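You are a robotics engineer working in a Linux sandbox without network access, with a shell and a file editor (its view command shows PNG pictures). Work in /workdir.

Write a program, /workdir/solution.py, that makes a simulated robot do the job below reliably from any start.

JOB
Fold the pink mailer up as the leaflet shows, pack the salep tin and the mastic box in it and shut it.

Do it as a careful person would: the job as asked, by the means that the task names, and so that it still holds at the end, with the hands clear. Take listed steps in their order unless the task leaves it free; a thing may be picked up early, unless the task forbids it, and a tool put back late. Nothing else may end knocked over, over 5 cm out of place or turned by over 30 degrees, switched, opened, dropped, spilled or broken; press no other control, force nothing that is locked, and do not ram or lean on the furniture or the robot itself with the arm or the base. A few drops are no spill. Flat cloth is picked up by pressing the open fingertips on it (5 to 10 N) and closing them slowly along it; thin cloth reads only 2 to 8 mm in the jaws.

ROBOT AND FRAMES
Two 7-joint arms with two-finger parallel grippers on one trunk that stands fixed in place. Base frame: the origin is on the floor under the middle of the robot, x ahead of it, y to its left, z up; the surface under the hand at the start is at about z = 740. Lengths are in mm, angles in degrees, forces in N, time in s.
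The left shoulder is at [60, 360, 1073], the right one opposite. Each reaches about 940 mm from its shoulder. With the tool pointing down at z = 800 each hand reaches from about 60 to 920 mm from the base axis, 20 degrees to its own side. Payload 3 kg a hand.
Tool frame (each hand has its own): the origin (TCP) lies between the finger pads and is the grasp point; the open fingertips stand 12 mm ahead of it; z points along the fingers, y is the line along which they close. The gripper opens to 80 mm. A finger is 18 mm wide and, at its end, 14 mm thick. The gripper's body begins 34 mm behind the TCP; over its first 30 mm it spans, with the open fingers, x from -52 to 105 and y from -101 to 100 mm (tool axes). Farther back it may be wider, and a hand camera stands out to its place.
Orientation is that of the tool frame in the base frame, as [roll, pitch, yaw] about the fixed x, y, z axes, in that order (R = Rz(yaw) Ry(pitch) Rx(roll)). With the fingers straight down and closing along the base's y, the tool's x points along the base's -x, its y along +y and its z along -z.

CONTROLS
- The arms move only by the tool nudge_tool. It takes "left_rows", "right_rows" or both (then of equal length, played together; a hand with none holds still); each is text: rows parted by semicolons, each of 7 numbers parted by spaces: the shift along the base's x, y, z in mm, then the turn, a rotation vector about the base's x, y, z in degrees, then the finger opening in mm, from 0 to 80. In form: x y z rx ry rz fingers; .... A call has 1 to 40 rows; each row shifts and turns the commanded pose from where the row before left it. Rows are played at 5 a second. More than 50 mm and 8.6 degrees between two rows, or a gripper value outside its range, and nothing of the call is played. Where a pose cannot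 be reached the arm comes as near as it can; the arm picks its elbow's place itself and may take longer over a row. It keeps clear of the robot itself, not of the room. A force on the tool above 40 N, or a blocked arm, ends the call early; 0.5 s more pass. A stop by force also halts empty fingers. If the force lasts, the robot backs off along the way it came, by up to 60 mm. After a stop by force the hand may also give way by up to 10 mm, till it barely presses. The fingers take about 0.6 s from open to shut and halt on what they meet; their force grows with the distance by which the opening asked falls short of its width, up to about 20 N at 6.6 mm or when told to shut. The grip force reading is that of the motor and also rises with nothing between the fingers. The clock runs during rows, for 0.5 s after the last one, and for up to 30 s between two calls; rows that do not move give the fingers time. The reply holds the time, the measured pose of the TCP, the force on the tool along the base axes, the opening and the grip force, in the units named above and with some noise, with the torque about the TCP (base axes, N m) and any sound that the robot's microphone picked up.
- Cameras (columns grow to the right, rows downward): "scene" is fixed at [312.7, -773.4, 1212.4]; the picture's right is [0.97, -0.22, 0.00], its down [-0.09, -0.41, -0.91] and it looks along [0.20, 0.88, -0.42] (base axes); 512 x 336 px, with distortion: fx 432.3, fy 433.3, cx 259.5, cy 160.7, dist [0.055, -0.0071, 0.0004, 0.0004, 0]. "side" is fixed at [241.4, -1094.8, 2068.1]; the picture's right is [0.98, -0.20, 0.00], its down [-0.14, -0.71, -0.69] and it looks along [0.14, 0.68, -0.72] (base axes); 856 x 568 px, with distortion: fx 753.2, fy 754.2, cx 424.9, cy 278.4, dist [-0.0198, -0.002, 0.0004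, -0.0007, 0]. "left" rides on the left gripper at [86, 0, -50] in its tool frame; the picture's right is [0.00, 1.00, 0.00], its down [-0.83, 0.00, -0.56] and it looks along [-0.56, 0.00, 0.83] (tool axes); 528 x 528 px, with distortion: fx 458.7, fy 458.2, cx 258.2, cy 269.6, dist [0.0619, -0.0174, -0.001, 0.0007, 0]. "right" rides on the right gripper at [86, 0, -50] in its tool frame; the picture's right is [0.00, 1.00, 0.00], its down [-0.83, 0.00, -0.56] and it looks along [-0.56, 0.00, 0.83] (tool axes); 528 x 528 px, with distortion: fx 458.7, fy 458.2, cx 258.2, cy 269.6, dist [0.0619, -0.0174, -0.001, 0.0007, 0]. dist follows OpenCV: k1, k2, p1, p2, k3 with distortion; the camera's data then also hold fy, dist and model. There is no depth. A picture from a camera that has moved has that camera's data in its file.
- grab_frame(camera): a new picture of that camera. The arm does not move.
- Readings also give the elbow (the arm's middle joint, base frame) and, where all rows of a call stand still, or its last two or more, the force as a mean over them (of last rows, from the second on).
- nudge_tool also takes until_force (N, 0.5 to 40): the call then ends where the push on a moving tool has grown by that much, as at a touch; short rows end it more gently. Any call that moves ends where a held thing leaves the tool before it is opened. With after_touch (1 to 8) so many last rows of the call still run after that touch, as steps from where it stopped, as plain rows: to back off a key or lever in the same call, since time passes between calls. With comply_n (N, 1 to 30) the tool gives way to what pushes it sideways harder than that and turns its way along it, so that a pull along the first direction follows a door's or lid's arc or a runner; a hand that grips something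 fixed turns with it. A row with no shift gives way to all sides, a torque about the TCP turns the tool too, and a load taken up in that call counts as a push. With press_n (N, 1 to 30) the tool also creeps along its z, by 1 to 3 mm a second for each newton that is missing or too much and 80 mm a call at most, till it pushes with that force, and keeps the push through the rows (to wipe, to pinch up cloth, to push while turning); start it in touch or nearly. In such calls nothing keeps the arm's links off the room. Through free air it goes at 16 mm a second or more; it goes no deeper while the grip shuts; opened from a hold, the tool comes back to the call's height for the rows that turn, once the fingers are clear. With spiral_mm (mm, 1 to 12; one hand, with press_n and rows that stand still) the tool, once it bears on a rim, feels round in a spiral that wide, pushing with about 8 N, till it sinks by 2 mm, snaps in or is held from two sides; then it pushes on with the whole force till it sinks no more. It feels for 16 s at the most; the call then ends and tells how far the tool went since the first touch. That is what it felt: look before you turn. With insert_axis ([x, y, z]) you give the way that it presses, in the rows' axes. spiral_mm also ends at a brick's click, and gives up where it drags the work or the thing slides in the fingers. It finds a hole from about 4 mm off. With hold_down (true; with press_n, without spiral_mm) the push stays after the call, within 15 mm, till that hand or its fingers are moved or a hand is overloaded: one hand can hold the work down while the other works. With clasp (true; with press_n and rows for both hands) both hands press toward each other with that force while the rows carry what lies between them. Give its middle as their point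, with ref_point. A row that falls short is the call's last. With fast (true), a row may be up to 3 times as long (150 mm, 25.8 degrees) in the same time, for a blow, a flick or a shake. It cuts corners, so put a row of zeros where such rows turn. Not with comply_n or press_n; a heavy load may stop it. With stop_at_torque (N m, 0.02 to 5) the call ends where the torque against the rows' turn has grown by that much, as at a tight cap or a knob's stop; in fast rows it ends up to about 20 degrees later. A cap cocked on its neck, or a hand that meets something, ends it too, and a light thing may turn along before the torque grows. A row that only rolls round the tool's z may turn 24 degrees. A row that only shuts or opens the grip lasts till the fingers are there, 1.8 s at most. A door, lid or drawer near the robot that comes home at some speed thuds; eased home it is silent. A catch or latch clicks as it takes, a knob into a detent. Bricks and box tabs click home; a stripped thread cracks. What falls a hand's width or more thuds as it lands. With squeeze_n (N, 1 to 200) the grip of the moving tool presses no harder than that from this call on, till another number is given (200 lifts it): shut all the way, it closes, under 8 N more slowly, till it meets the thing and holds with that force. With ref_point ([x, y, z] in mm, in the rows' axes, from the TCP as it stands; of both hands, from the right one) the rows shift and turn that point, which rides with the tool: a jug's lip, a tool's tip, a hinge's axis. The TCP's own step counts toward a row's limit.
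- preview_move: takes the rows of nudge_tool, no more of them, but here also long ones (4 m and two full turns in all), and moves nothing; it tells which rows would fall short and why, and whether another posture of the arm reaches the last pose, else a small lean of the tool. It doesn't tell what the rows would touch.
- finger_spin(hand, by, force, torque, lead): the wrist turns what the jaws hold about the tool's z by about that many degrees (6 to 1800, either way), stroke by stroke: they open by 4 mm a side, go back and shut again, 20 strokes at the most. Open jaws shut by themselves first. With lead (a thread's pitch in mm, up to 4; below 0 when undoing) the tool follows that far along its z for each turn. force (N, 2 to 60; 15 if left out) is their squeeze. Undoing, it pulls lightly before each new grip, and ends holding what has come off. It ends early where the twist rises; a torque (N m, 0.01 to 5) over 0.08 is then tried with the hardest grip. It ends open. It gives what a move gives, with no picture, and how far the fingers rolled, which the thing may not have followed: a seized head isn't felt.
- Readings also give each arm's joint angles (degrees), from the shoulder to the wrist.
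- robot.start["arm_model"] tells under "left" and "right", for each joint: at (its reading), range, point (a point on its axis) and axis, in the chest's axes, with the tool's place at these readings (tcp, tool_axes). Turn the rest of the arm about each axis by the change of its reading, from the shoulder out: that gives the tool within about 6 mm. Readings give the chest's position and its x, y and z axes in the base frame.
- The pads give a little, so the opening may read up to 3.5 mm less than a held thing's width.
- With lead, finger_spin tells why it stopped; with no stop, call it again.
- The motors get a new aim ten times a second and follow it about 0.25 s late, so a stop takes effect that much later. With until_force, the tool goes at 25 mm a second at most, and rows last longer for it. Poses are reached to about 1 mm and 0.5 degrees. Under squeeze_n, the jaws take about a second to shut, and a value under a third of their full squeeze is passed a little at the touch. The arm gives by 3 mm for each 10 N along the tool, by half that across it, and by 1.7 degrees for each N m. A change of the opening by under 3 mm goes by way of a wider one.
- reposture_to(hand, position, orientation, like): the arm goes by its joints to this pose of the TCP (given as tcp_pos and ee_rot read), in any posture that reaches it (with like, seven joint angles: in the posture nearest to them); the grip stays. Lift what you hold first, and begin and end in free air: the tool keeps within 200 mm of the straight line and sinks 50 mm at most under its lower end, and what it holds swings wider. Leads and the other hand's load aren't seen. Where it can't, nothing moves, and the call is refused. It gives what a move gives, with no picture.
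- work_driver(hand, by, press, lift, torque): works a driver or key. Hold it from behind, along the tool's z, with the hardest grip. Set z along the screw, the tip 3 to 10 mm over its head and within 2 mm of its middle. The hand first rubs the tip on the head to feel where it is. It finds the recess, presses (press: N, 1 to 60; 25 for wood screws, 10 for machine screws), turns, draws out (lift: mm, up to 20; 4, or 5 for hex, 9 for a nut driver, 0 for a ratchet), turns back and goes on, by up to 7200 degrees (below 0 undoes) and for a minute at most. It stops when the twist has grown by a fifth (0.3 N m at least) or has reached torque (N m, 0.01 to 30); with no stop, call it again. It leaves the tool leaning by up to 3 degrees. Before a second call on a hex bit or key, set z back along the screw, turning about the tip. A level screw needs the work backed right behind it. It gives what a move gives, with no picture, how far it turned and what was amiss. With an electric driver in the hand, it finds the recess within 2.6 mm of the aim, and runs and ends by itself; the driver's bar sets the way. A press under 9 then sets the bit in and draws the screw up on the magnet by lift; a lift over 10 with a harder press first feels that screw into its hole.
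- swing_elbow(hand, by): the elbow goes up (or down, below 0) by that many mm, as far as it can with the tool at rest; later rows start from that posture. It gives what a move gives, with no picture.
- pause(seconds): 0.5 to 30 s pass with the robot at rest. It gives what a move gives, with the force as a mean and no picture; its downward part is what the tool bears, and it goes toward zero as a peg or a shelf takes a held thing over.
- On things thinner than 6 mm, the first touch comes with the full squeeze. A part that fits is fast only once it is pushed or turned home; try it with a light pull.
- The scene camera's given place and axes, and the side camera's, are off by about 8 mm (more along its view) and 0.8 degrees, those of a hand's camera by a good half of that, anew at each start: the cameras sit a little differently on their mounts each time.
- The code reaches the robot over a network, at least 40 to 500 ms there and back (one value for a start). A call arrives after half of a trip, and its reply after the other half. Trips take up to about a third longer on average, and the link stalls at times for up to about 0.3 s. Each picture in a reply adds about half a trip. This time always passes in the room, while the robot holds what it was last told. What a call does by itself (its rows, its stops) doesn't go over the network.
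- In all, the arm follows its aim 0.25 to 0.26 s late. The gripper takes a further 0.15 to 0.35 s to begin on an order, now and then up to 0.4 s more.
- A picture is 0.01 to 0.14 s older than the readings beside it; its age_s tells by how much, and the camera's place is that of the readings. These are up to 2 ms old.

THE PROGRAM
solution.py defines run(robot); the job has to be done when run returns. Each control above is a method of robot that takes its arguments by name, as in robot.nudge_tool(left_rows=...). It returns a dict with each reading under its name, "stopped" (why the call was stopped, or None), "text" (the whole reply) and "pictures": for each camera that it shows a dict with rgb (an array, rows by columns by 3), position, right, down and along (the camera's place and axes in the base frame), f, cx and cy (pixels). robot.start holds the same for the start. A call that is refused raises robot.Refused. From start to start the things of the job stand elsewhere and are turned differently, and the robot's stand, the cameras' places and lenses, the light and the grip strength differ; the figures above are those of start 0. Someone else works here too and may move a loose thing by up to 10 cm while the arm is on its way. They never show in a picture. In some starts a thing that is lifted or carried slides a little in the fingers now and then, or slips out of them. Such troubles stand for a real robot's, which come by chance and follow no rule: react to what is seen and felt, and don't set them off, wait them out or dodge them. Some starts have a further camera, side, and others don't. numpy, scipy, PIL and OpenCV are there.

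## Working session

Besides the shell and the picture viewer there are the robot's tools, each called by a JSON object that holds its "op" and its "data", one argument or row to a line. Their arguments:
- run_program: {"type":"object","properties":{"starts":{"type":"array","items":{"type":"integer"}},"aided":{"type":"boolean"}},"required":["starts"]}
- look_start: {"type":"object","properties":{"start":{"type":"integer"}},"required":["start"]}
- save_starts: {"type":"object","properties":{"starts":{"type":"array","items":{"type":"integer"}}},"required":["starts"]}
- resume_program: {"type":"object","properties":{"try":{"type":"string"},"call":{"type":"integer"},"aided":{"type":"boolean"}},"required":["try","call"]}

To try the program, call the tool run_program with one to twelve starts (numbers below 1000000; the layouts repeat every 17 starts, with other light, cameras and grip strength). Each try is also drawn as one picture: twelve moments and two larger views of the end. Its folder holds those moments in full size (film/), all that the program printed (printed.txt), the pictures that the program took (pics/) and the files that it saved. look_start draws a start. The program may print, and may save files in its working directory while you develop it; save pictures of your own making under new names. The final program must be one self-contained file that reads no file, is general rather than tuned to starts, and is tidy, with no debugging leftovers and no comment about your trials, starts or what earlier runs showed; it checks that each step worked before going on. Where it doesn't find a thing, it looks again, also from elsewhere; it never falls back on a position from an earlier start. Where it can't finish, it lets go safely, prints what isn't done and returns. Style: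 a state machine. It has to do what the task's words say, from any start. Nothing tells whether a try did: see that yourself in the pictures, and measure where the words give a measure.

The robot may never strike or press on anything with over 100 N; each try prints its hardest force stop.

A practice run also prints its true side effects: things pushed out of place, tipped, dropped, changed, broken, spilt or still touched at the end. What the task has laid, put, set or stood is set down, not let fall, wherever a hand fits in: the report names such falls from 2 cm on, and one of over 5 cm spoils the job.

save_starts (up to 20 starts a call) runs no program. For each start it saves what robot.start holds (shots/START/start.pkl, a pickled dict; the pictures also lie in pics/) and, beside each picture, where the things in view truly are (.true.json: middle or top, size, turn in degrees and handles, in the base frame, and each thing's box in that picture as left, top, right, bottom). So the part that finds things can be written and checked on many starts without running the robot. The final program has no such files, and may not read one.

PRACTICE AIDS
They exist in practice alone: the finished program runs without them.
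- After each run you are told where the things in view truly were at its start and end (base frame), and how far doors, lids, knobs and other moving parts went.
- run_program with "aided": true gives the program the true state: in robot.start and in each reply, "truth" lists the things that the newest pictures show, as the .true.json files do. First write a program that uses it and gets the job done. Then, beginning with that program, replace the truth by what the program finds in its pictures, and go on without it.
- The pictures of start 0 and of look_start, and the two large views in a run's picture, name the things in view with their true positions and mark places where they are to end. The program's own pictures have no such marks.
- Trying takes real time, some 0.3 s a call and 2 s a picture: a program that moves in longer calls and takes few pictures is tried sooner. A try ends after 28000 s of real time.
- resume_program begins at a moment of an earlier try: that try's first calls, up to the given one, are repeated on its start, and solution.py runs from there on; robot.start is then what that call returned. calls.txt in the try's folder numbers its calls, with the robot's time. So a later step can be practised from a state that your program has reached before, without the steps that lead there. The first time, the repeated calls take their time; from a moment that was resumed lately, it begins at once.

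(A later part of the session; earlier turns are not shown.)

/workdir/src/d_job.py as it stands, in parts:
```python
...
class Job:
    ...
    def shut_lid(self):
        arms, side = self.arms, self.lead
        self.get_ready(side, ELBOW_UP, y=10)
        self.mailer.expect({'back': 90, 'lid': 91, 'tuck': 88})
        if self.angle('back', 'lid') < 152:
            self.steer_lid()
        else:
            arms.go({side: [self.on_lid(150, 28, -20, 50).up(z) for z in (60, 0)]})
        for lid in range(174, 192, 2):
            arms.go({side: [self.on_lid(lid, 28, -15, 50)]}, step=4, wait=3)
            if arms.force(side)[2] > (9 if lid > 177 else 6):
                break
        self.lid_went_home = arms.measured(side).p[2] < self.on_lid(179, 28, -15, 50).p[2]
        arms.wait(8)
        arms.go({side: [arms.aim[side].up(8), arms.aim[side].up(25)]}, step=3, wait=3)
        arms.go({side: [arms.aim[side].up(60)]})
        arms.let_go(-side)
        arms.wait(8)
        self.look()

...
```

{"op": "run_program", "data": {
  "starts": [5003,420,416,412],
  "aided": true
}}

```text
start 5003: the program ran to its end; ended at 1175 s after 567 calls; force stops 0; side effects: none; picture: runs/073_start5003/film.png
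truly, at the start (base frame, mm): pink mailer middle [547.0, -9.0, 741.0], turned -127.0 degrees; salep tin middle [637.0, 335.0, 748.0], turned 74.0 degrees; pink mailer inside top [550.0, -12.0, 743.0], turned -127.0 degrees; mastic box middle [562.0, -356.0, 748.0], turned 74.0 degrees; pink mailer right lid wing middle [624.0, -190.0, 741.0], turned to 0.0 degrees (shut 90.0, open 0.0); pink mailer tuck flap middle [746.0, -159.0, 741.0], turned to -0.0 degrees (shut 90.0, open 0.0); pink mailer left front ear middle [546.0, 129.0, 741.0], turned to -0.0 degrees (shut 90.0, open 0.0); pink mailer lid middle [682.0, -111.0, 741.0], turned to -0.0 degrees (shut 90.0, open 0.0); pink mailer right back ear middle [548.0, -148.0, 741.0], turned to 0.0 degrees (shut 90.0, open 0.0); pink mailer back wall middle [615.0, -61.0, 741.0], turned to -0.0 degrees (shut 90.0, open 0.0); pink mailer left inner wall middle [656.0, 136.0, 741.0], turned to 0.0 degrees (shut 90.0, open 0.0); pink mailer left wall top middle [637.0, 110.0, 741.0], turned to 0.0 degrees (shut 90.0, open 0.0); pink mailer left outer wall middle [617.0, 85.0, 741.0], turned to -0.0 degrees (shut 90.0, open 0.0); pink mailer front wall middle [479.0, 42.0, 741.0], turned to 0.0 degrees (shut 90.0, open 0.0); pink mailer left lid wing middle [742.0, -33.0, 741.0], turned to 0.0 degrees (shut 90.0, open 0.0); pink mailer right outer wall middle [476.0, -103.0, 741.0], turned to -0.0 degrees (shut 90.0, open 0.0)
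truly, at the end (base frame, mm): pink mailer middle [501.0, -58.0, 741.0], turned -90.0 degrees; salep tin middle [507.0, -22.0, 751.0], turned 0.0 degrees; pink mailer inside top [505.0, -58.0, 743.0], turned -90.0 degrees; mastic box middle [507.0, -79.0, 751.0], turned 0.0 degrees; pink mailer right wall top middle [502.0, -143.0, 800.0], turned to 82.6 degrees (shut 90.0, open 0.0); pink mailer right outer wall middle [502.0, -146.0, 771.0], turned to 89.6 degrees (shut 90.0, open 0.0); pink mailer right back ear middle [533.0, -143.0, 769.0], turned to 89.5 degrees (shut 90.0, open 0.0); pink mailer right inner wall middle [502.0, -139.0, 772.0], turned to 96.7 degrees (shut 90.0, open 0.0); pink mailer right lid wing middle [502.0, -135.0, 776.0], turned to 89.8 degrees (shut 90.0, open 0.0); pink mailer right front ear middle [468.0, -143.0, 771.0], turned to 89.5 degrees (shut 90.0, open 0.0); pink mailer lid middle [502.0, -58.0, 797.0], turned to 91.1 degrees (shut 90.0, open 0.0); pink mailer back wall middle [557.0, -57.0, 771.0], turned to 91.3 degrees (shut 90.0, open 0.0); pink mailer left wall top middle [501.0, 28.0, 800.0], turned to 80.9 degrees (shut 90.0, open 0.0); pink mailer tuck flap middle [447.0, -58.0, 769.0], turned to 88.4 degrees (shut 90.0, open 0.0); pink mailer front wall middle [443.0, -58.0, 770.0], turned to 85.5 degrees (shut 90.0, open 0.0); pink mailer left outer wall middle [501.0, 31.0, 771.0], turned to 89.6 degrees (shut 90.0, open 0.0)
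truly, parts that move: pink mailer right lid wing turns from 90 (shut) to 0 (open) degrees: 0 at the start, 0 to 154.7 on the way, 89.8 at the end; pink mailer tuck flap turns from 90 (shut) to 0 (open) degrees: -0 at the start, -23.6 to 117 on the way, 88.4 at the end; pink mailer left front ear turns from 90 (shut) to 0 (open) degrees: -0 at the start, -28.7 to 144.3 on the way, 89.5 at the end; pink mailer lid turns from 90 (shut) to 0 (open) degrees: -0 at the start, -42.6 to 91.2 on the way, 91.1 at the end; pink mailer right back ear turns from 90 (shut) to 0 (open) degrees: 0 at the start, -28.8 to 141.9 on the way, 89.5 at the end; pink mailer back wall turns from 90 (shut) to 0 (open) degrees: -0 at the start, -0.1 to 148.7 on the way, 91.3 at the end; pink mailer left inner wall turns from 90 (shut) to 0 (open) degrees: 0 at the start, -1.1 to 118.8 on the way, 98.3 at the end; pink mailer left wall top turns from 90 (shut) to 0 (open) degrees: 0 at the start, -1.5 to 98.2 on the way, 80.9 at the end
Could not shut the lid: INJECTED.
Could not shut the lid: the look afterwards does not show it done.
The mailer is folded, packed and shut.

start 420: the program ran to its end; ended at 1191 s after 554 calls; force stops 0; side effects: none; picture: runs/073_start420/film.png
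truly, at the start (base frame, mm): pink mailer middle [462.0, -149.0, 741.0], turned -94.0 degrees; salep tin middle [428.0, 313.0, 748.0], turned -166.0 degrees; pink mailer inside top [466.0, -149.0, 743.0], turned -94.0 degrees; mastic box middle [364.0, -468.0, 748.0], turned -57.0 degrees; pink mailer left lid wing middle [639.0, -62.0, 741.0], turned to 0.0 degrees (shut 90.0, open 0.0); pink mailer left back ear middle [554.0, -45.0, 741.0], turned to 0.0 degrees (shut 90.0, open 0.0); pink mailer left inner wall middle [474.0, 33.0, 741.0], turned to 0.0 degrees (shut 90.0, open 0.0); pink mailer left wall top middle [472.0, 1.0, 741.0], turned to 0.0 degrees (shut 90.0, open 0.0); pink mailer left outer wall middle [470.0, -31.0, 741.0], turned to -0.0 degrees (shut 90.0, open 0.0); pink mailer lid middle [631.0, -160.0, 741.0], turned to -0.0 degrees (shut 90.0, open 0.0); pink mailer tuck flap middle [711.0, -165.0, 741.0], turned to -0.0 degrees (shut 90.0, open 0.0); pink mailer back wall middle [548.0, -154.0, 741.0], turned to -0.0 degrees (shut 90.0, open 0.0); pink mailer right inner wall middle [450.0, -330.0, 741.0], turned to 0.0 degrees (shut 90.0, open 0.0); pink mailer right wall top middle [452.0, -298.0, 741.0], turned to 0.0 degrees (shut 90.0, open 0.0); pink mailer right front ear middle [371.0, -253.0, 741.0], turned to -0.0 degrees (shut 90.0, open 0.0); mailer leaflet middle [919.0, -135.0, 873.0], turned -94.0 degrees
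truly, at the end (base frame, mm): pink mailer middle [493.0, -63.0, 741.0], turned -92.0 degrees; salep tin middle [501.0, -27.0, 751.0], turned 178.0 degrees; pink mailer inside top [497.0, -63.0, 743.0], turned -92.0 degrees; mastic box middle [500.0, -86.0, 751.0], turned -3.0 degrees; pink mailer right wall top middle [489.0, -148.0, 800.0], turned to 87.3 degrees (shut 90.0, open 0.0); pink mailer right back ear middle [520.0, -149.0, 769.0], turned to 89.5 degrees (shut 90.0, open 0.0); pink mailer right outer wall middle [489.0, -151.0, 771.0], turned to 89.5 degrees (shut 90.0, open 0.0); pink mailer right lid wing middle [490.0, -140.0, 776.0], turned to 89.2 degrees (shut 90.0, open 0.0); pink mailer right inner wall middle [490.0, -144.0, 771.0], turned to 92.0 degrees (shut 90.0, open 0.0); pink mailer right front ear middle [455.0, -147.0, 771.0], turned to 89.5 degrees (shut 90.0, open 0.0); pink mailer lid middle [493.0, -63.0, 797.0], turned to 91.1 degrees (shut 90.0, open 0.0); pink mailer back wall middle [549.0, -65.0, 771.0], turned to 91.3 degrees (shut 90.0, open 0.0); pink mailer tuck flap middle [439.0, -61.0, 769.0], turned to 88.4 degrees (shut 90.0, open 0.0); pink mailer front wall middle [434.0, -61.0, 770.0], turned to 85.3 degrees (shut 90.0, open 0.0); pink mailer left wall top middle [496.0, 22.0, 800.0], turned to 83.6 degrees (shut 90.0, open 0.0); pink mailer left outer wall middle [497.0, 25.0, 771.0], turned to 89.5 degrees (shut 90.0, open 0.0)
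truly, parts that move: pink mailer left lid wing turns from 90 (shut) to 0 (open) degrees: 0 at the start, 0 to 156.7 on the way, 92 at the end; pink mailer left back ear turns from 90 (shut) to 0 (open) degrees: 0 at the start, -30.4 to 142.4 on the way, 89.5 at the end; pink mailer left inner wall turns from 90 (shut) to 0 (open) degrees: 0 at the start, -1.1 to 115.4 on the way, 95.6 at the end; pink mailer left wall top turns from 90 (shut) to 0 (open) degrees: 0 at the start, -1.5 to 98.1 on the way, 83.6 at the end; pink mailer left outer wall turns from 90 (shut) to 0 (open) degrees: -0 at the start, -0.2 to 90.4 on the way, 89.5 at the end; pink mailer lid turns from 90 (shut) to 0 (open) degrees: -0 at the start, -43.6 to 91.2 on the way, 91.1 at the end; pink mailer tuck flap turns from 90 (shut) to 0 (open) degrees: -0 at the start, -25.1 to 122.7 on the way, 88.4 at the end; pink mailer back wall turns from 90 (shut) to 0 (open) degrees: -0 at the start, -0 to 148.9 on the way, 91.3 at the end
Could not move the items out of the way: the salep tin slipped out of the fingers.
Could not fold the back wall up: it found no way there; nothing moved.
Could not shut the lid: INJECTED.
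The mailer is folded, packed and shut.

start 416: the program ran to its end; ended at 1077 s after 492 calls; force stops 0; side effects: none; picture: runs/073_start416/film.png
truly, at the start (base frame, mm): pink mailer middle [636.0, -12.0, 741.0], turned 10.0 degrees; salep tin middle [531.0, 414.0, 748.0], turned -121.0 degrees; pink mailer inside top [635.0, -8.0, 743.0], turned 10.0 degrees; mastic box middle [541.0, -232.0, 748.0], turned -79.0 degrees; pink mailer left front ear middle [543.0, -114.0, 741.0], turned to -0.0 degrees (shut 90.0, open 0.0); pink mailer front wall middle [651.0, -96.0, 741.0], turned to 0.0 degrees (shut 90.0, open 0.0); pink mailer tuck flap middle [591.0, 234.0, 741.0], turned to -0.0 degrees (shut 90.0, open 0.0); pink mailer lid middle [605.0, 155.0, 741.0], turned to -0.0 degrees (shut 90.0, open 0.0); pink mailer left outer wall middle [520.0, -33.0, 741.0], turned to -0.0 degrees (shut 90.0, open 0.0); pink mailer left lid wing middle [509.0, 138.0, 741.0], turned to 0.0 degrees (shut 90.0, open 0.0); pink mailer left wall top middle [489.0, -39.0, 741.0], turned to 0.0 degrees (shut 90.0, open 0.0); pink mailer left inner wall middle [457.0, -45.0, 741.0], turned to 0.0 degrees (shut 90.0, open 0.0); pink mailer right front ear middle [759.0, -75.0, 741.0], turned to -0.0 degrees (shut 90.0, open 0.0); pink mailer right lid wing middle [702.0, 174.0, 741.0], turned to 0.0 degrees (shut 90.0, open 0.0); pink mailer back wall middle [621.0, 73.0, 741.0], turned to -0.0 degrees (shut 90.0, open 0.0); pink mailer left back ear middle [513.0, 51.0, 741.0], turned to 0.0 degrees (shut 90.0, open 0.0)
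truly, at the end (base frame, mm): pink mailer middle [533.0, 61.0, 741.0], turned -89.0 degrees; salep tin middle [537.0, 98.0, 751.0], turned -180.0 degrees; pink mailer inside top [537.0, 61.0, 743.0], turned -89.0 degrees; mastic box middle [537.0, 40.0, 751.0], turned 0.0 degrees; pink mailer left wall top middle [532.0, 147.0, 800.0], turned to 88.2 degrees (shut 90.0, open 0.0); pink mailer left outer wall middle [532.0, 150.0, 771.0], turned to 89.5 degrees (shut 90.0, open 0.0); pink mailer left inner wall middle [532.0, 143.0, 771.0], turned to 91.1 degrees (shut 90.0, open 0.0); pink mailer left back ear middle [563.0, 147.0, 769.0], turned to 89.5 degrees (shut 90.0, open 0.0); pink mailer left lid wing middle [533.0, 138.0, 776.0], turned to 92.2 degrees (shut 90.0, open 0.0); pink mailer left front ear middle [499.0, 146.0, 771.0], turned to 89.5 degrees (shut 90.0, open 0.0); pink mailer lid middle [534.0, 61.0, 797.0], turned to 91.5 degrees (shut 90.0, open 0.0); pink mailer back wall middle [589.0, 62.0, 771.0], turned to 90.9 degrees (shut 90.0, open 0.0); pink mailer tuck flap middle [479.0, 61.0, 769.0], turned to 87.9 degrees (shut 90.0, open 0.0); pink mailer front wall middle [475.0, 61.0, 770.0], turned to 86.0 degrees (shut 90.0, open 0.0); pink mailer right wall top middle [534.0, -24.0, 800.0], turned to 85.5 degrees (shut 90.0, open 0.0); pink mailer right outer wall middle [534.0, -27.0, 771.0], turned to 89.5 degrees (shut 90.0, open 0.0)
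truly, parts that move: pink mailer left front ear turns from 90 (shut) to 0 (open) degrees: -0 at the start, -28.4 to 145.6 on the way, 89.5 at the end; pink mailer front wall turns from 90 (shut) to 0 (open) degrees: 0 at the start, 0 to 148.9 on the way, 86 at the end; pink mailer tuck flap turns from 90 (shut) to 0 (open) degrees: -0 at the start, -24.5 to 118.1 on the way, 87.9 at the end; pink mailer lid turns from 90 (shut) to 0 (open) degrees: -0 at the start, -42 to 91.5 on the way, 91.5 at the end; pink mailer left outer wall turns from 90 (shut) to 0 (open) degrees: -0 at the start, -0.5 to 90.4 on the way, 89.5 at the end; pink mailer left lid wing turns from 90 (shut) to 0 (open) degrees: 0 at the start, 0 to 157.2 on the way, 92.2 at the end; pink mailer left wall top turns from 90 (shut) to 0 (open) degrees: 0 at the start, -0.7 to 98.1 on the way, 88.2 at the end; pink mailer left inner wall turns from 90 (shut) to 0 (open) degrees: 0 at the start, -0.3 to 114.2 on the way, 91.1 at the end
Could not shut the lid: INJECTED.
The mailer is folded, packed and shut.

start 412: the program ran to its end; ended at 1067 s after 497 calls; force stops 0; side effects: none; picture: runs/073_start412/film.png
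truly, at the start (base frame, mm): pink mailer middle [564.0, 6.0, 741.0], turned -46.0 degrees; salep tin middle [504.0, 283.0, 748.0], turned -65.0 degrees; pink mailer inside top [567.0, 9.0, 743.0], turned -46.0 degrees; mastic box middle [443.0, -235.0, 748.0], turned 41.0 degrees; pink mailer right front ear middle [580.0, -131.0, 741.0], turned to -0.0 degrees (shut 90.0, open 0.0); pink mailer front wall middle [503.0, -53.0, 741.0], turned to 0.0 degrees (shut 90.0, open 0.0); pink mailer right outer wall middle [646.0, -78.0, 741.0], turned to -0.0 degrees (shut 90.0, open 0.0); pink mailer right wall top middle [668.0, -101.0, 741.0], turned to 0.0 degrees (shut 90.0, open 0.0); pink mailer right inner wall middle [691.0, -123.0, 741.0], turned to 0.0 degrees (shut 90.0, open 0.0); pink mailer right back ear middle [701.0, -13.0, 741.0], turned to 0.0 degrees (shut 90.0, open 0.0); pink mailer left front ear middle [427.0, 26.0, 741.0], turned to -0.0 degrees (shut 90.0, open 0.0); pink mailer back wall middle [625.0, 66.0, 741.0], turned to -0.0 degrees (shut 90.0, open 0.0); pink mailer left lid wing middle [617.0, 196.0, 741.0], turned to 0.0 degrees (shut 90.0, open 0.0); pink mailer left outer wall middle [482.0, 90.0, 741.0], turned to -0.0 degrees (shut 90.0, open 0.0); pink mailer left back ear middle [547.0, 144.0, 741.0], turned to 0.0 degrees (shut 90.0, open 0.0); pink mailer left inner wall middle [437.0, 136.0, 741.0], turned to 0.0 degrees (shut 90.0, open 0.0)
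truly, at the end (base frame, mm): pink mailer middle [496.0, 62.0, 741.0], turned -87.0 degrees; salep tin middle [500.0, 101.0, 751.0], turned 3.0 degrees; pink mailer inside top [500.0, 62.0, 743.0], turned -87.0 degrees; mastic box middle [502.0, 40.0, 751.0], turned 3.0 degrees; pink mailer left wall top middle [492.0, 147.0, 800.0], turned to 89.2 degrees (shut 90.0, open 0.0); pink mailer left back ear middle [523.0, 148.0, 769.0], turned to 89.5 degrees (shut 90.0, open 0.0); pink mailer left outer wall middle [492.0, 150.0, 771.0], turned to 89.5 degrees (shut 90.0, open 0.0); pink mailer left lid wing middle [493.0, 139.0, 776.0], turned to 88.9 degrees (shut 90.0, open 0.0); pink mailer left inner wall middle [492.0, 143.0, 771.0], turned to 90.1 degrees (shut 90.0, open 0.0); pink mailer left front ear middle [459.0, 145.0, 770.0], turned to 89.5 degrees (shut 90.0, open 0.0); pink mailer lid middle [496.0, 62.0, 797.0], turned to 91.1 degrees (shut 90.0, open 0.0); pink mailer back wall middle [552.0, 64.0, 771.0], turned to 91.3 degrees (shut 90.0, open 0.0); pink mailer tuck flap middle [442.0, 59.0, 769.0], turned to 88.4 degrees (shut 90.0, open 0.0); pink mailer front wall middle [438.0, 59.0, 770.0], turned to 87.4 degrees (shut 90.0, open 0.0); pink mailer right wall top middle [500.0, -23.0, 800.0], turned to 87.3 degrees (shut 90.0, open 0.0); pink mailer right outer wall middle [500.0, -27.0, 771.0], turned to 89.5 degrees (shut 90.0, open 0.0)
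truly, parts that move: pink mailer right front ear turns from 90 (shut) to 0 (open) degrees: -0 at the start, -29.2 to 147.9 on the way, 89.5 at the end; pink mailer front wall turns from 90 (shut) to 0 (open) degrees: 0 at the start, 0 to 149 on the way, 87.4 at the end; pink mailer right outer wall turns from 90 (shut) to 0 (open) degrees: -0 at the start, -0.1 to 90.4 on the way, 89.5 at the end; pink mailer right wall top turns from 90 (shut) to 0 (open) degrees: 0 at the start, -1.5 to 98.8 on the way, 87.3 at the end; pink mailer right inner wall turns from 90 (shut) to 0 (open) degrees: 0 at the start, -1.1 to 108.7 on the way, 92 at the end; pink mailer right back ear turns from 90 (shut) to 0 (open) degrees: 0 at the start, -32 to 142.7 on the way, 89.5 at the end; pink mailer left front ear turns from 90 (shut) to 0 (open) degrees: -0 at the start, -29.2 to 144.6 on the way, 89.5 at the end; pink mailer back wall turns from 90 (shut) to 0 (open) degrees: -0 at the start, -0 to 149.3 on the way, 91.3 at the end
Could not shut the lid: INJECTED.
The mailer is folded, packed and shut.
```

```bash
cd /workdir; cat src/*.py > solution.py; grep -h "^END" runs/073_*/log.txt; echo; grep -B9 -A22 -m1 "raise_back" runs/073_start420/log.txt | cut -c1-200; echo ......; sed -n '/INJECTED/,$p' runs/073_start5003/log.txt | grep -vE " (settle|bear|hold|look|views_from|view|hold_down|let_go):" | cut -c1-135 | head -80
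```

```text
END True 183.78005363475893 820.6753347628519
END True 181.90845077211915 820.6753347628518
END True 181.12130318019936 820.6753347628519
END True 181.34581552111166 820.6753347628519

#157 retreat:858 t=300 R[21.8 247.8 229.4] f[0.2 -0.0 -0.4] g79.7 | F=88 T=60 lfe=-12 rfe=-12 | m 532 41 742 y-173 t0 
#158 retreat:860 t=302 R[22.6 248.6 304.9] f[0.1 0.7 -0.4] g79.7 | F=88 T=60 lfe=-12 rfe=-12 | m 532 41 742 y-173 t0 
#159 settle:734 t=304 R[40.4 367.3 231.2] f[-0.3 -0.5 0.6] g79.7 | F=88 T=60 lfe=-12 rfe=-12 | m 532 41 742 y-173 t0 
#160 look:818 t=305 L[-45.5 -285.6 230.2] f[-0.6 -0.9 -0.2] g79.8 R[40.3 367.3 231.2] f[-0.2 -0.4 0.1] g79.7 | F=88 T=60 lfe=-12 rfe=-12 | m 532 41 742 y-173 t0 
#161 views_from:793 t=307 L[-21.6 -87.8 229.8] f[0.2 -0.4 0.3] g79.8 R[20.5 248.5 230.6] f[-0.2 -0.7 -0.2] g79.7 | F=88 T=60 lfe=-12 rfe=-12 | m 532 41 742 y-173 t0 
#162 view:790 t=0  | F=88 T=60 lfe=-12 rfe=-12 | m 532 41 742 y-173 t0 left
#163 view:790 t=0  | F=88 T=60 lfe=-12 rfe=-12 | m 532 41 742 y-173 t0 right
EYES recover follow pink m True 720/766 0.8s d 0.0 0.6 -0.2 |
#164 settle:734 t=310 L[-45.1 -286.4 230.4] f[0.6 -0.4 -0.1] g79.8 | F=88 T=60 lfe=-12 rfe=-12 | m 532 41 742 y-173 t0 
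#165 raise_back:1123 t=313 R[-27.0 261.2 87.2] f[-0.6 -0.6 -0.3] g49.9 | F=88 T=60 lfe=-12 | m 532 41 742 y-173 t0 
#166 raise_back:1124 t=315 R[-28.2 244.3 45.5] f[-0.7 0.5 0.4] g49.9 | F=88 T=60 | m 532 41 742 y-173 t0 
#167 raise_back:1125 t=317 R[-28.3 243.9 46.6] f[-0.2 -1.4 2.9] g2.4 | F=88 T=66 | m 532 41 742 y-173 t0 
#168 draw:1112 t=323 R[-27.7 223.4 51.2] f[0.0 0.4 2.4] g2.3 | T=91 | m 490 -60 742 y-90 t0 
#169 settle:734 t=324 L[-390.5 50.1 230.3] f[-0.0 -0.1 0.7] g79.8 | T=91 | m 490 -60 742 y-90 t0 
#170 hold_down:1171 t=326 L[-184.8 -1.2 39.2] f[2.0 -0.9 -0.2] g70.3 | F=87 T=91 lfe=-12 | m 491 -61 742 y-90 t0 
#171 hold:709 t=329 L[-184.8 -0.9 17.5] f[-0.7 1.1 2.8] g70.3 | F=87 T=91 lfe=-12 | m 491 -61 742 y-90 t0 
#172 bear:704 t=330 L[-184.8 -0.9 17.3] f[-1.3 -1.4 11.2] g70.3 | F=87 T=92 lfe=-12 | m 491 -61 742 y-90 t0 
#173 bear:704 t=332 L[-184.8 -0.8 17.2] f[0.2 -3.2 16.6] g70.3 | F=87 T=92 lfe=-12 | m 491 -61 742 y-90 t0 
#174 bear:704 t=334 L[-184.8 -0.9 17.3] f[1.1 -0.2 16.2] g70.3 | F=87 T=92 lfe=-12 | m 491 -61 742 y-90 t0 
#175 draw:1112 t=339 R[-29.0 -100.1 147.2] f[2.5 -1.6 2.6] g2.3 | F=87 B=135 LID=10 T=-25 lfe=-12 rfe=-12 lbe=-1 | m 490 -61 742 y-90 t0 
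#176 raise_back:1132 t=346  | F=87 B=136 LID=10 T=-25 lfe=-12 rfe=-12 lbe=-2 | m 490 -61 742 y-90 t0 
#177 raise_back:1133 t=350 R[-28.1 92.1 216.0] f[0.1 0.7 4.1] g2.3 | F=87 B=79 LID=2 T=1 lfe=-12 lbe=-1 rbe=-1 | m 491 -61 741 y-90 t0 
#178 raise_back:1134 t=352 R[-27.8 91.6 216.3] f[-0.2 -0.1 -0.1] g50.1 | F=87 B=77 LID=1 T=1 lfe=-12 lbe=-1 rbe=-1 | m 491 -61 742 y-90 t0 
#179 raise_back:1135 t=354 R[171.6 91.2 252.9] f[-0.2 -0.6 -0.8] g50.1 | F=87 B=77 LID=1 T=1 lfe=-12 lbe=-1 rbe=-1 | m 491 -61 742 y-90 t0 
#180 look:818 t=356 R[269.0 50.3 229.5] f[-0.6 -0.1 -0.8] g50.1 | F=87 B=77 LID=1 lfe=-12 lbe=-1 rbe=-1 | m 491 -61 742 y-90 t0 
#181 views_from:793 t=357 R[169.4 80.0 230.1] f[-0.8 0.2 0.1] g79.8 | F=87 B=77 LID=1 T=1 lfe=-12 lbe=-1 rbe=-1 | m 491 -61 742 y-90 t0 
#182 view:790 t=0  | F=87 B=77 LID=1 T=1 lfe=-12 lbe=-1 rbe=-1 | m 491 -61 742 y-90 t0 right
EYES raise_back follow pink m True 247/255 0.2s d -0.5 -0.7 -0.2 |T 4/1
#183 settle:734 t=359 R[269.9 49.7 230.5] f[0.5 0.1 -0.4] g79.8 | F=87 B=77 LID=1 lfe=-12 lbe=-1 rbe=-1 | m 491 -61 742 y-90 t0 
#184 crease_back:1150 t=365 R[-33.9 138.8 32.4] f[0.6 -0.5 -1.2] g30.2 | F=87 B=77 LID=1 T=1 lfe=-12 lbe=-1 rbe=-1 | m 491 -61 742 y-90 t0 
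#185 crease_back:1151 t=370 R[-33.8 33.4 46.7] f[-0.8 2.7 2.9] g30.2 | F=87 B=136 LID=2 T=1 lfe=-12 lbe=-2 rbe=-2 | m 491 -61 741 y-90 t0 
#186 crease_wall:1060 t=372 R[-33.9 34.1 43.9] f[0.4 1.3 5.9] g30.2 | F=87 B=138 LID=2 T=1 lfe=-12 lbe=-5 rbe=-5 | m 491 -61 741 y-90 t0 
......
SETBACK INJECTED
#449 retreat:858 t=939 R[-0.2 -27.6 89.4] f[-0.5 0.1 -0.2] g68.3 | F=86 B=91 LID=68 T=100 lfe=90 lbe=90 lo=90 lt=81 li=98 rt=83 lw=91 r
#450 retreat:860 t=940 R[0.3 -31.6 160.5] f[-0.3 0.1 0.5] g68.3 | F=86 B=91 LID=67 T=100 lfe=90 lbe=90 lo=90 lt=81 li=98 rt=83 lw=91 rw
#452 retreat:860 t=944 L[-128.8 9.5 127.6] f[0.0 -0.7 0.2] g0.2 | F=86 B=91 LID=67 T=100 lfe=90 lbe=90 lo=90 lt=81 li=98 rt=83 lw=91 rw
EYES recover follow pink m True 580/630 1.0s d 0.5 0.2 0.0 |lt 90/81 li 90/98 rt 90/83 ri 90/97
EYES get_ready follow pink m False 169/269 0.2s d 0.5 0.2 0.0 |LID 66/38 T 100/64 lt 90/81 li 90/98 ri 90/97
EYES get_ready find pink m False 166/266 0.4s d 0.5 0.2 0.0 |LID 66/38 T 100/64 lt 90/81 li 90/98 ri 90/97
EYES get_ready follow pink m True 209/262 0.6s d 0.3 -0.0 -0.0 |LID 66/38 T 109/64 lt 90/81 li 90/98 ri 90/97
#472 shut_lid:1526 t=978 R[2.9 -36.1 121.6] f[0.7 -0.5 1.9] g49.9 | F=86 B=90 LID=61 T=64 lfe=90 lbe=90 lo=90 lt=81 li=98 rt=83 lw=91 r
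#473 shut_lid:1528 t=981 R[1.3 -45.9 89.8] f[1.7 2.3 4.4] g49.9 | F=86 LID=82 T=55 lfe=90 rfe=90 lbe=90 lo=90 lt=81 li=98 rt=83 lw=91 r
#474 shut_lid:1528 t=982 R[1.3 -46.2 87.4] f[2.4 -0.7 5.9] g49.7 | F=86 LID=84 T=46 lfe=90 rfe=90 lbe=90 lo=90 lt=81 li=98 rt=83 lw=91 
#475 shut_lid:1528 t=984 R[1.3 -46.4 86.3] f[2.2 2.2 8.5] g49.9 | F=86 LID=85 T=40 lfe=90 rfe=90 lbe=90 lo=90 lt=81 li=98 rt=83 lw=91 r
#476 shut_lid:1528 t=985 R[1.1 -46.3 84.7] f[2.9 1.7 11.6] g49.8 | F=86 LID=86 T=33 lfe=90 rfe=90 lbe=90 lo=90 lt=81 li=98 rt=83 lw=91 
#477 shut_lid:1532 t=994  | F=86 LID=86 T=31 lfe=90 rfe=90 lbe=90 lo=90 lt=81 li=98 rt=83 lw=91 rw=90 | m 496 -56 741 y-93 t0 
#478 shut_lid:1533 t=996 R[1.7 -48.0 104.5] f[-1.0 -0.7 0.0] g49.8 | F=86 LID=72 T=50 lfe=90 rfe=90 lbe=90 lo=90 lt=81 li=98 rt=83 lw=9
#479 shut_lid:1534 t=997 R[2.7 -48.1 163.8] f[0.3 0.0 0.4] g49.8 | F=86 B=91 LID=53 T=50 lfe=90 lbe=90 lo=90 lt=81 li=98 rt=83 lw=91 rw
#481 shut_lid:1536 t=1008  | F=86 LID=53 T=50 lfe=90 rfe=90 lt=81 li=98 ro=90 rt=83 ri=97 lw=91 rw=90 | m 496 -56 741 y-93 t0 
EYES shut_lid follow pink m True 573/603 0.5s d 0.9 0.3 -0.0 |lt 90/81 li 90/98 rt 90/83 ri 90/97
SETBACK the look afterwards does not show it done
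#486 retreat:858 t=1015 L[-172.3 53.5 301.6] f[0.0 -0.5 -0.5] g80.0 | LID=53 T=50 lbe=90 rbe=90 lo=90 lt=81 li=98 ro=90 rt=83 ri=97 lw=
#487 retreat:860 t=1017 L[-179.2 53.3 374.5] f[1.3 0.9 0.5] g80.0 | F=86 B=91 LID=53 T=50 rfe=90 rbe=90 lt=81 ro=90 rt=83 ri=97 lw=91 r
#490 retreat:858 t=1021 R[167.3 66.0 299.2] f[0.4 -0.6 0.0] g79.9 | F=86 B=91 LID=53 T=50 rfe=90 rbe=90 lt=81 ro=90 rt=83 ri=97 lw=91 r
#491 retreat:860 t=1023 R[175.1 67.8 373.3] f[0.1 0.8 -0.1] g79.9 | LID=53 T=50 lbe=90 rbe=90 lo=90 lt=81 li=98 ro=90 rt=83 ri=97 lw=91
EYES recover follow pink m True 574/607 0.4s d 1.0 0.3 0.0 |lt 90/81 li 90/98 rt 90/83 ri 90/97
EYES get_ready follow pink m True 244/257 0.2s d -0.2 0.2 0.1 |T 47/50 lt 90/81 li 90/98 ri 90/97
#507 reopen_lid:1470 t=1048 R[137.1 -60.6 95.8] f[0.5 0.1 -0.4] g0.0 | LID=53 lfe=90 rfe=90 lbe=90 lo=90 lt=81 li=98 ro=90 rt=83 ri=97 
#508 reopen_lid:1471 t=1050 R[70.9 -60.7 97.1] f[0.9 -0.4 -0.2] g0.0 | T=50 lfe=90 rfe=90 lbe=90 lo=90 lt=81 li=98 ro=90 rt=83 ri=97 lw
#509 reopen_lid:1472 t=1058 R[77.7 125.0 154.0] f[-1.8 -1.0 -1.3] g0.0 | F=86 B=83 LID=-38 T=42 lfe=90 lbe=89 rbe=89 lo=90 lt=81 li=98 
#510 reopen_lid:1472 t=1060 R[77.7 125.1 154.0] f[-1.2 -0.8 -0.2] g0.0 | F=86 B=83 LID=-38 T=42 lfe=90 lbe=89 rbe=89 lo=90 lt=81 li=98 
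#511 reopen_lid:1473 t=1063 R[143.5 19.7 183.1] f[-0.3 -1.0 0.1] g0.0 | F=86 B=83 LID=-5 T=50 lfe=90 lbe=89 lo=90 lt=81 li=98 rt=83 lw=
EYES reopen_lid follow pink m True 826/881 1.0s d 0.3 0.0 -0.1 |lt 90/81 li 90/98 rt 90/83 ri 90/97
EYES get_ready follow pink m True 278/295 0.2s d 0.1 -0.3 -0.1 |lt 90/81 li 90/98 rt 90/83 ri 90/97
#529 steer_lid:1507 t=1096 R[0.2 72.1 175.6] f[0.4 -0.3 0.7] g79.9 | F=86 B=84 LID=-5 T=50 lfe=90 lbe=91 lo=90 lt=81 li=98 rt=83 lw=91 
#530 steer_lid:1511 t=1102 R[0.5 -32.0 137.0] f[0.0 0.1 1.6] g79.8 | F=86 B=85 LID=58 T=50 lfe=90 lbe=90 lo=90 lt=81 li=98 rt=83 lw=91 
#531 steer_lid:1513 t=1103 R[-0.0 -29.7 125.4] f[0.5 0.4 3.0] g71.9 | F=86 B=86 LID=57 T=50 lfe=90 lbe=90 lo=90 lt=81 li=98 rt=83 lw=91
#532 steer_lid:1513 t=1105 R[-0.2 -30.6 122.0] f[-1.1 1.0 -0.6] g67.9 | F=86 B=87 LID=57 T=54 lfe=90 lbe=90 lo=90 lt=81 li=98 rt=83 lw=
#533 steer_lid:1513 t=1107 R[0.1 -29.9 117.9] f[0.0 0.0 1.9] g65.4 | F=86 B=87 LID=57 T=65 lfe=90 lbe=90 lo=90 lt=81 li=98 rt=83 lw=91 
#534 steer_lid:1513 t=1108 R[0.2 -28.6 114.2] f[-0.5 0.2 1.8] g61.4 | F=86 B=87 LID=58 T=74 lfe=90 lbe=90 lo=90 lt=81 li=98 rt=83 lw=91
#535 steer_lid:1513 t=1110 R[0.5 -26.4 110.5] f[0.1 -0.5 1.1] g57.7 | F=86 B=87 LID=58 T=85 lfe=90 lbe=90 lo=90 lt=81 li=98 rt=83 lw=91
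#536 steer_lid:1513 t=1111 R[-0.1 -24.1 107.9] f[0.7 -1.8 2.1] g53.5 | F=86 B=87 LID=59 T=94 lfe=90 lbe=90 lo=90 lt=81 li=98 rt=83 lw=9
#537 steer_lid:1513 t=1112 R[-0.1 -19.4 105.5] f[0.3 1.5 1.2] g50.6 | F=86 B=90 LID=55 T=110 lfe=90 lbe=90 lo=90 lt=81 li=98 rt=83 lw=9
#538 steer_lid:1515 t=1114 R[0.4 -24.6 96.7] f[1.1 -0.7 2.0] g50.2 | F=86 B=90 LID=62 T=109 lfe=90 lbe=90 lo=90 lt=81 li=98 rt=83 lw=91
#541 steer_lid:1515 t=1118 R[0.0 -23.3 95.4] f[2.1 -2.5 3.2] g50.0 | F=86 B=90 LID=62 T=111 lfe=90 lbe=90 lo=90 lt=81 li=98 rt=83 lw=91
#542 steer_lid:1515 t=1120 R[-0.5 -26.0 90.5] f[2.6 -4.6 4.9] g50.0 | F=86 B=90 LID=69 T=108 lfe=90 lbe=90 lo=90 lt=81 li=98 rt=83 lw=9
#543 steer_lid:1515 t=1122 R[-0.8 -28.8 86.6] f[2.9 -1.3 4.0] g50.6 | F=86 B=90 LID=74 T=100 lfe=90 lbe=90 lo=90 lt=81 li=98 rt=83 lw=9
#544 steer_lid:1517 t=1124 R[-0.0 -34.6 83.7] f[-0.7 1.7 2.2] g49.7 | F=86 LID=78 T=97 lfe=90 rfe=90 lbe=90 lo=90 lt=81 li=98 rt=83 lw=
#545 steer_lid:1517 t=1126 R[0.6 -35.5 85.9] f[-0.1 0.4 1.9] g49.6 | F=86 LID=84 T=94 lfe=90 rfe=90 lbe=90 lo=90 lt=81 li=98 rt=83 lw=9
#546 steer_lid:1517 t=1127 R[-0.7 -44.6 89.3] f[-0.4 0.8 0.4] g49.8 | F=86 LID=86 T=93 lfe=90 rfe=90 lbe=90 lo=90 lt=81 li=98 rt=83 lw=
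#547 shut_lid:1528 t=1129 R[-2.3 -46.9 86.9] f[-0.0 -0.1 -0.5] g49.8 | F=86 LID=86 T=93 lfe=90 rfe=90 lbe=90 lo=90 lt=81 li=98 rt=83 lw
#548 shut_lid:1528 t=1130 R[-1.9 -46.5 84.9] f[-1.1 0.9 1.9] g49.2 | F=86 LID=87 T=92 lfe=90 rfe=90 lbe=90 lo=90 lt=81 li=98 rt=83 lw=9
#549 shut_lid:1528 t=1132 R[-1.9 -46.5 82.1] f[0.4 0.1 2.4] g49.2 | F=86 LID=89 T=90 lfe=90 rfe=90 lbe=90 lo=90 lt=81 li=98 rt=83 lw=91
#550 shut_lid:1528 t=1133 R[-2.0 -46.8 80.0] f[-0.5 -0.6 2.0] g49.2 | F=86 LID=91 T=88 lfe=90 rfe=90 lbe=90 lo=90 lt=81 li=98 rt=83 lw=
#551 shut_lid:1528 t=1134 R[-2.0 -46.7 78.9] f[1.5 -2.1 8.9] g48.9 | F=86 LID=91 T=88 lfe=90 rfe=90 lbe=90 lo=90 lt=81 li=98 rt=83 lw=9
#552 shut_lid:1528 t=1136 R[-1.8 -46.4 78.1] f[0.8 -3.1 13.8] g48.6 | F=86 LID=91 T=88 lfe=90 rfe=90 lbe=90 lo=90 lt=81 li=98 rt=83 lw=
#553 shut_lid:1532 t=1144  | F=86 LID=91 T=88 lfe=90 rfe=90 lbe=90 lo=90 lt=81 li=98 rt=83 lw=91 rw=90 | m 502 -58 741 y-90 t0 
#554 shut_lid:1533 t=1147 R[-1.6 -48.1 98.4] f[-0.6 0.9 0.2] g49.7 | F=86 LID=91 T=88 lfe=90 rfe=90 lbe=90 lo=90 lt=81 li=98 rt=83 lw=9
#555 shut_lid:1534 t=1148 R[-2.7 -47.3 155.8] f[0.3 -0.3 0.7] g49.7 | F=86 B=91 LID=91 T=88 lfe=90 lbe=90 lo=90 lt=81 li=98 rt=83 lw=91
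#557 shut_lid:1536 t=1158  | F=86 LID=91 T=88 lfe=90 rfe=90 lo=90 lt=81 li=98 rt=83 ri=97 lw=91 rw=90 | m 501 -58 741 y-90 t0 
EYES shut_lid follow pink m True 515/540 0.5s d 0.6 1.0 -0.2 |lt 90/81 li 90/98 rt 90/83 ri 90/97
#562 retreat:858 t=1167 L[-172.4 62.0 300.4] f[-0.7 0.0 0.4] g79.7 | lfe=90 rfe=90 lbe=90 rbe=90 lo=90 lt=81 li=98 ro=90 rt=83 ri=97 lw
#563 retreat:860 t=1168 L[-176.8 62.4 373.9] f[-0.6 -0.9 -0.7] g79.7 | F=86 B=91 LID=91 T=88 rfe=90 rbe=90 lt=81 ro=90 rt=83 ri=97 lw=9
#565 retreat:858 t=1172 R[168.5 60.5 299.7] f[0.2 0.3 -0.1] g79.5 | F=86 B=91 LID=91 T=88 rfe=90 rbe=90 lo=90 lt=81 ro=90 rt=83 ri=97 r
#566 retreat:860 t=1174 R[175.5 59.3 374.6] f[0.3 0.3 -0.1] g79.5 | LID=91 rfe=90 lbe=90 rbe=90 lo=90 lt=81 li=98 ro=90 rt=83 ri=97 lw=
END True 181.34581552111166 820.6753347628519
```

```bash
cd /workdir; sed -i 's/self.on_lid(179, 28, -15, 50)/self.on_lid(178, 28, -15, 50)/' src/d_job.py; cat src/*.py > solution.py && python3 -m py_compile solution.py && cp solution.py old/solution_074.py; diff solution.py old/solution_067.py; awk 'length>120' solution.py | wc -l; grep -nE "truth|pickle|open\(|INJECT|inspect|log\.txt" solution.py
```

```text
768d767
<         self.lid_went_home = False
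1531d1529
<         self.lid_went_home = arms.measured(side).p[2] < self.on_lid(178, 28, -15, 50).p[2]
1539,1542d1536
<     def is_shut(self):
<         """Whether the lid was felt to go all the way down and is seen to stay there."""
<         return self.lid_went_home and self.angle('back', 'lid') > 177
< 
1589c1583,1584
<     'shut': State('shut the lid', Job.shut_lid, Job.is_shut, 'done', after_setback='reopen', tries=6),
---
>     'shut': State('shut the lid', Job.shut_lid, lambda job: job.angle('back', 'lid') > 170, 'done',
>                   after_setback='reopen', tries=6),
0
```

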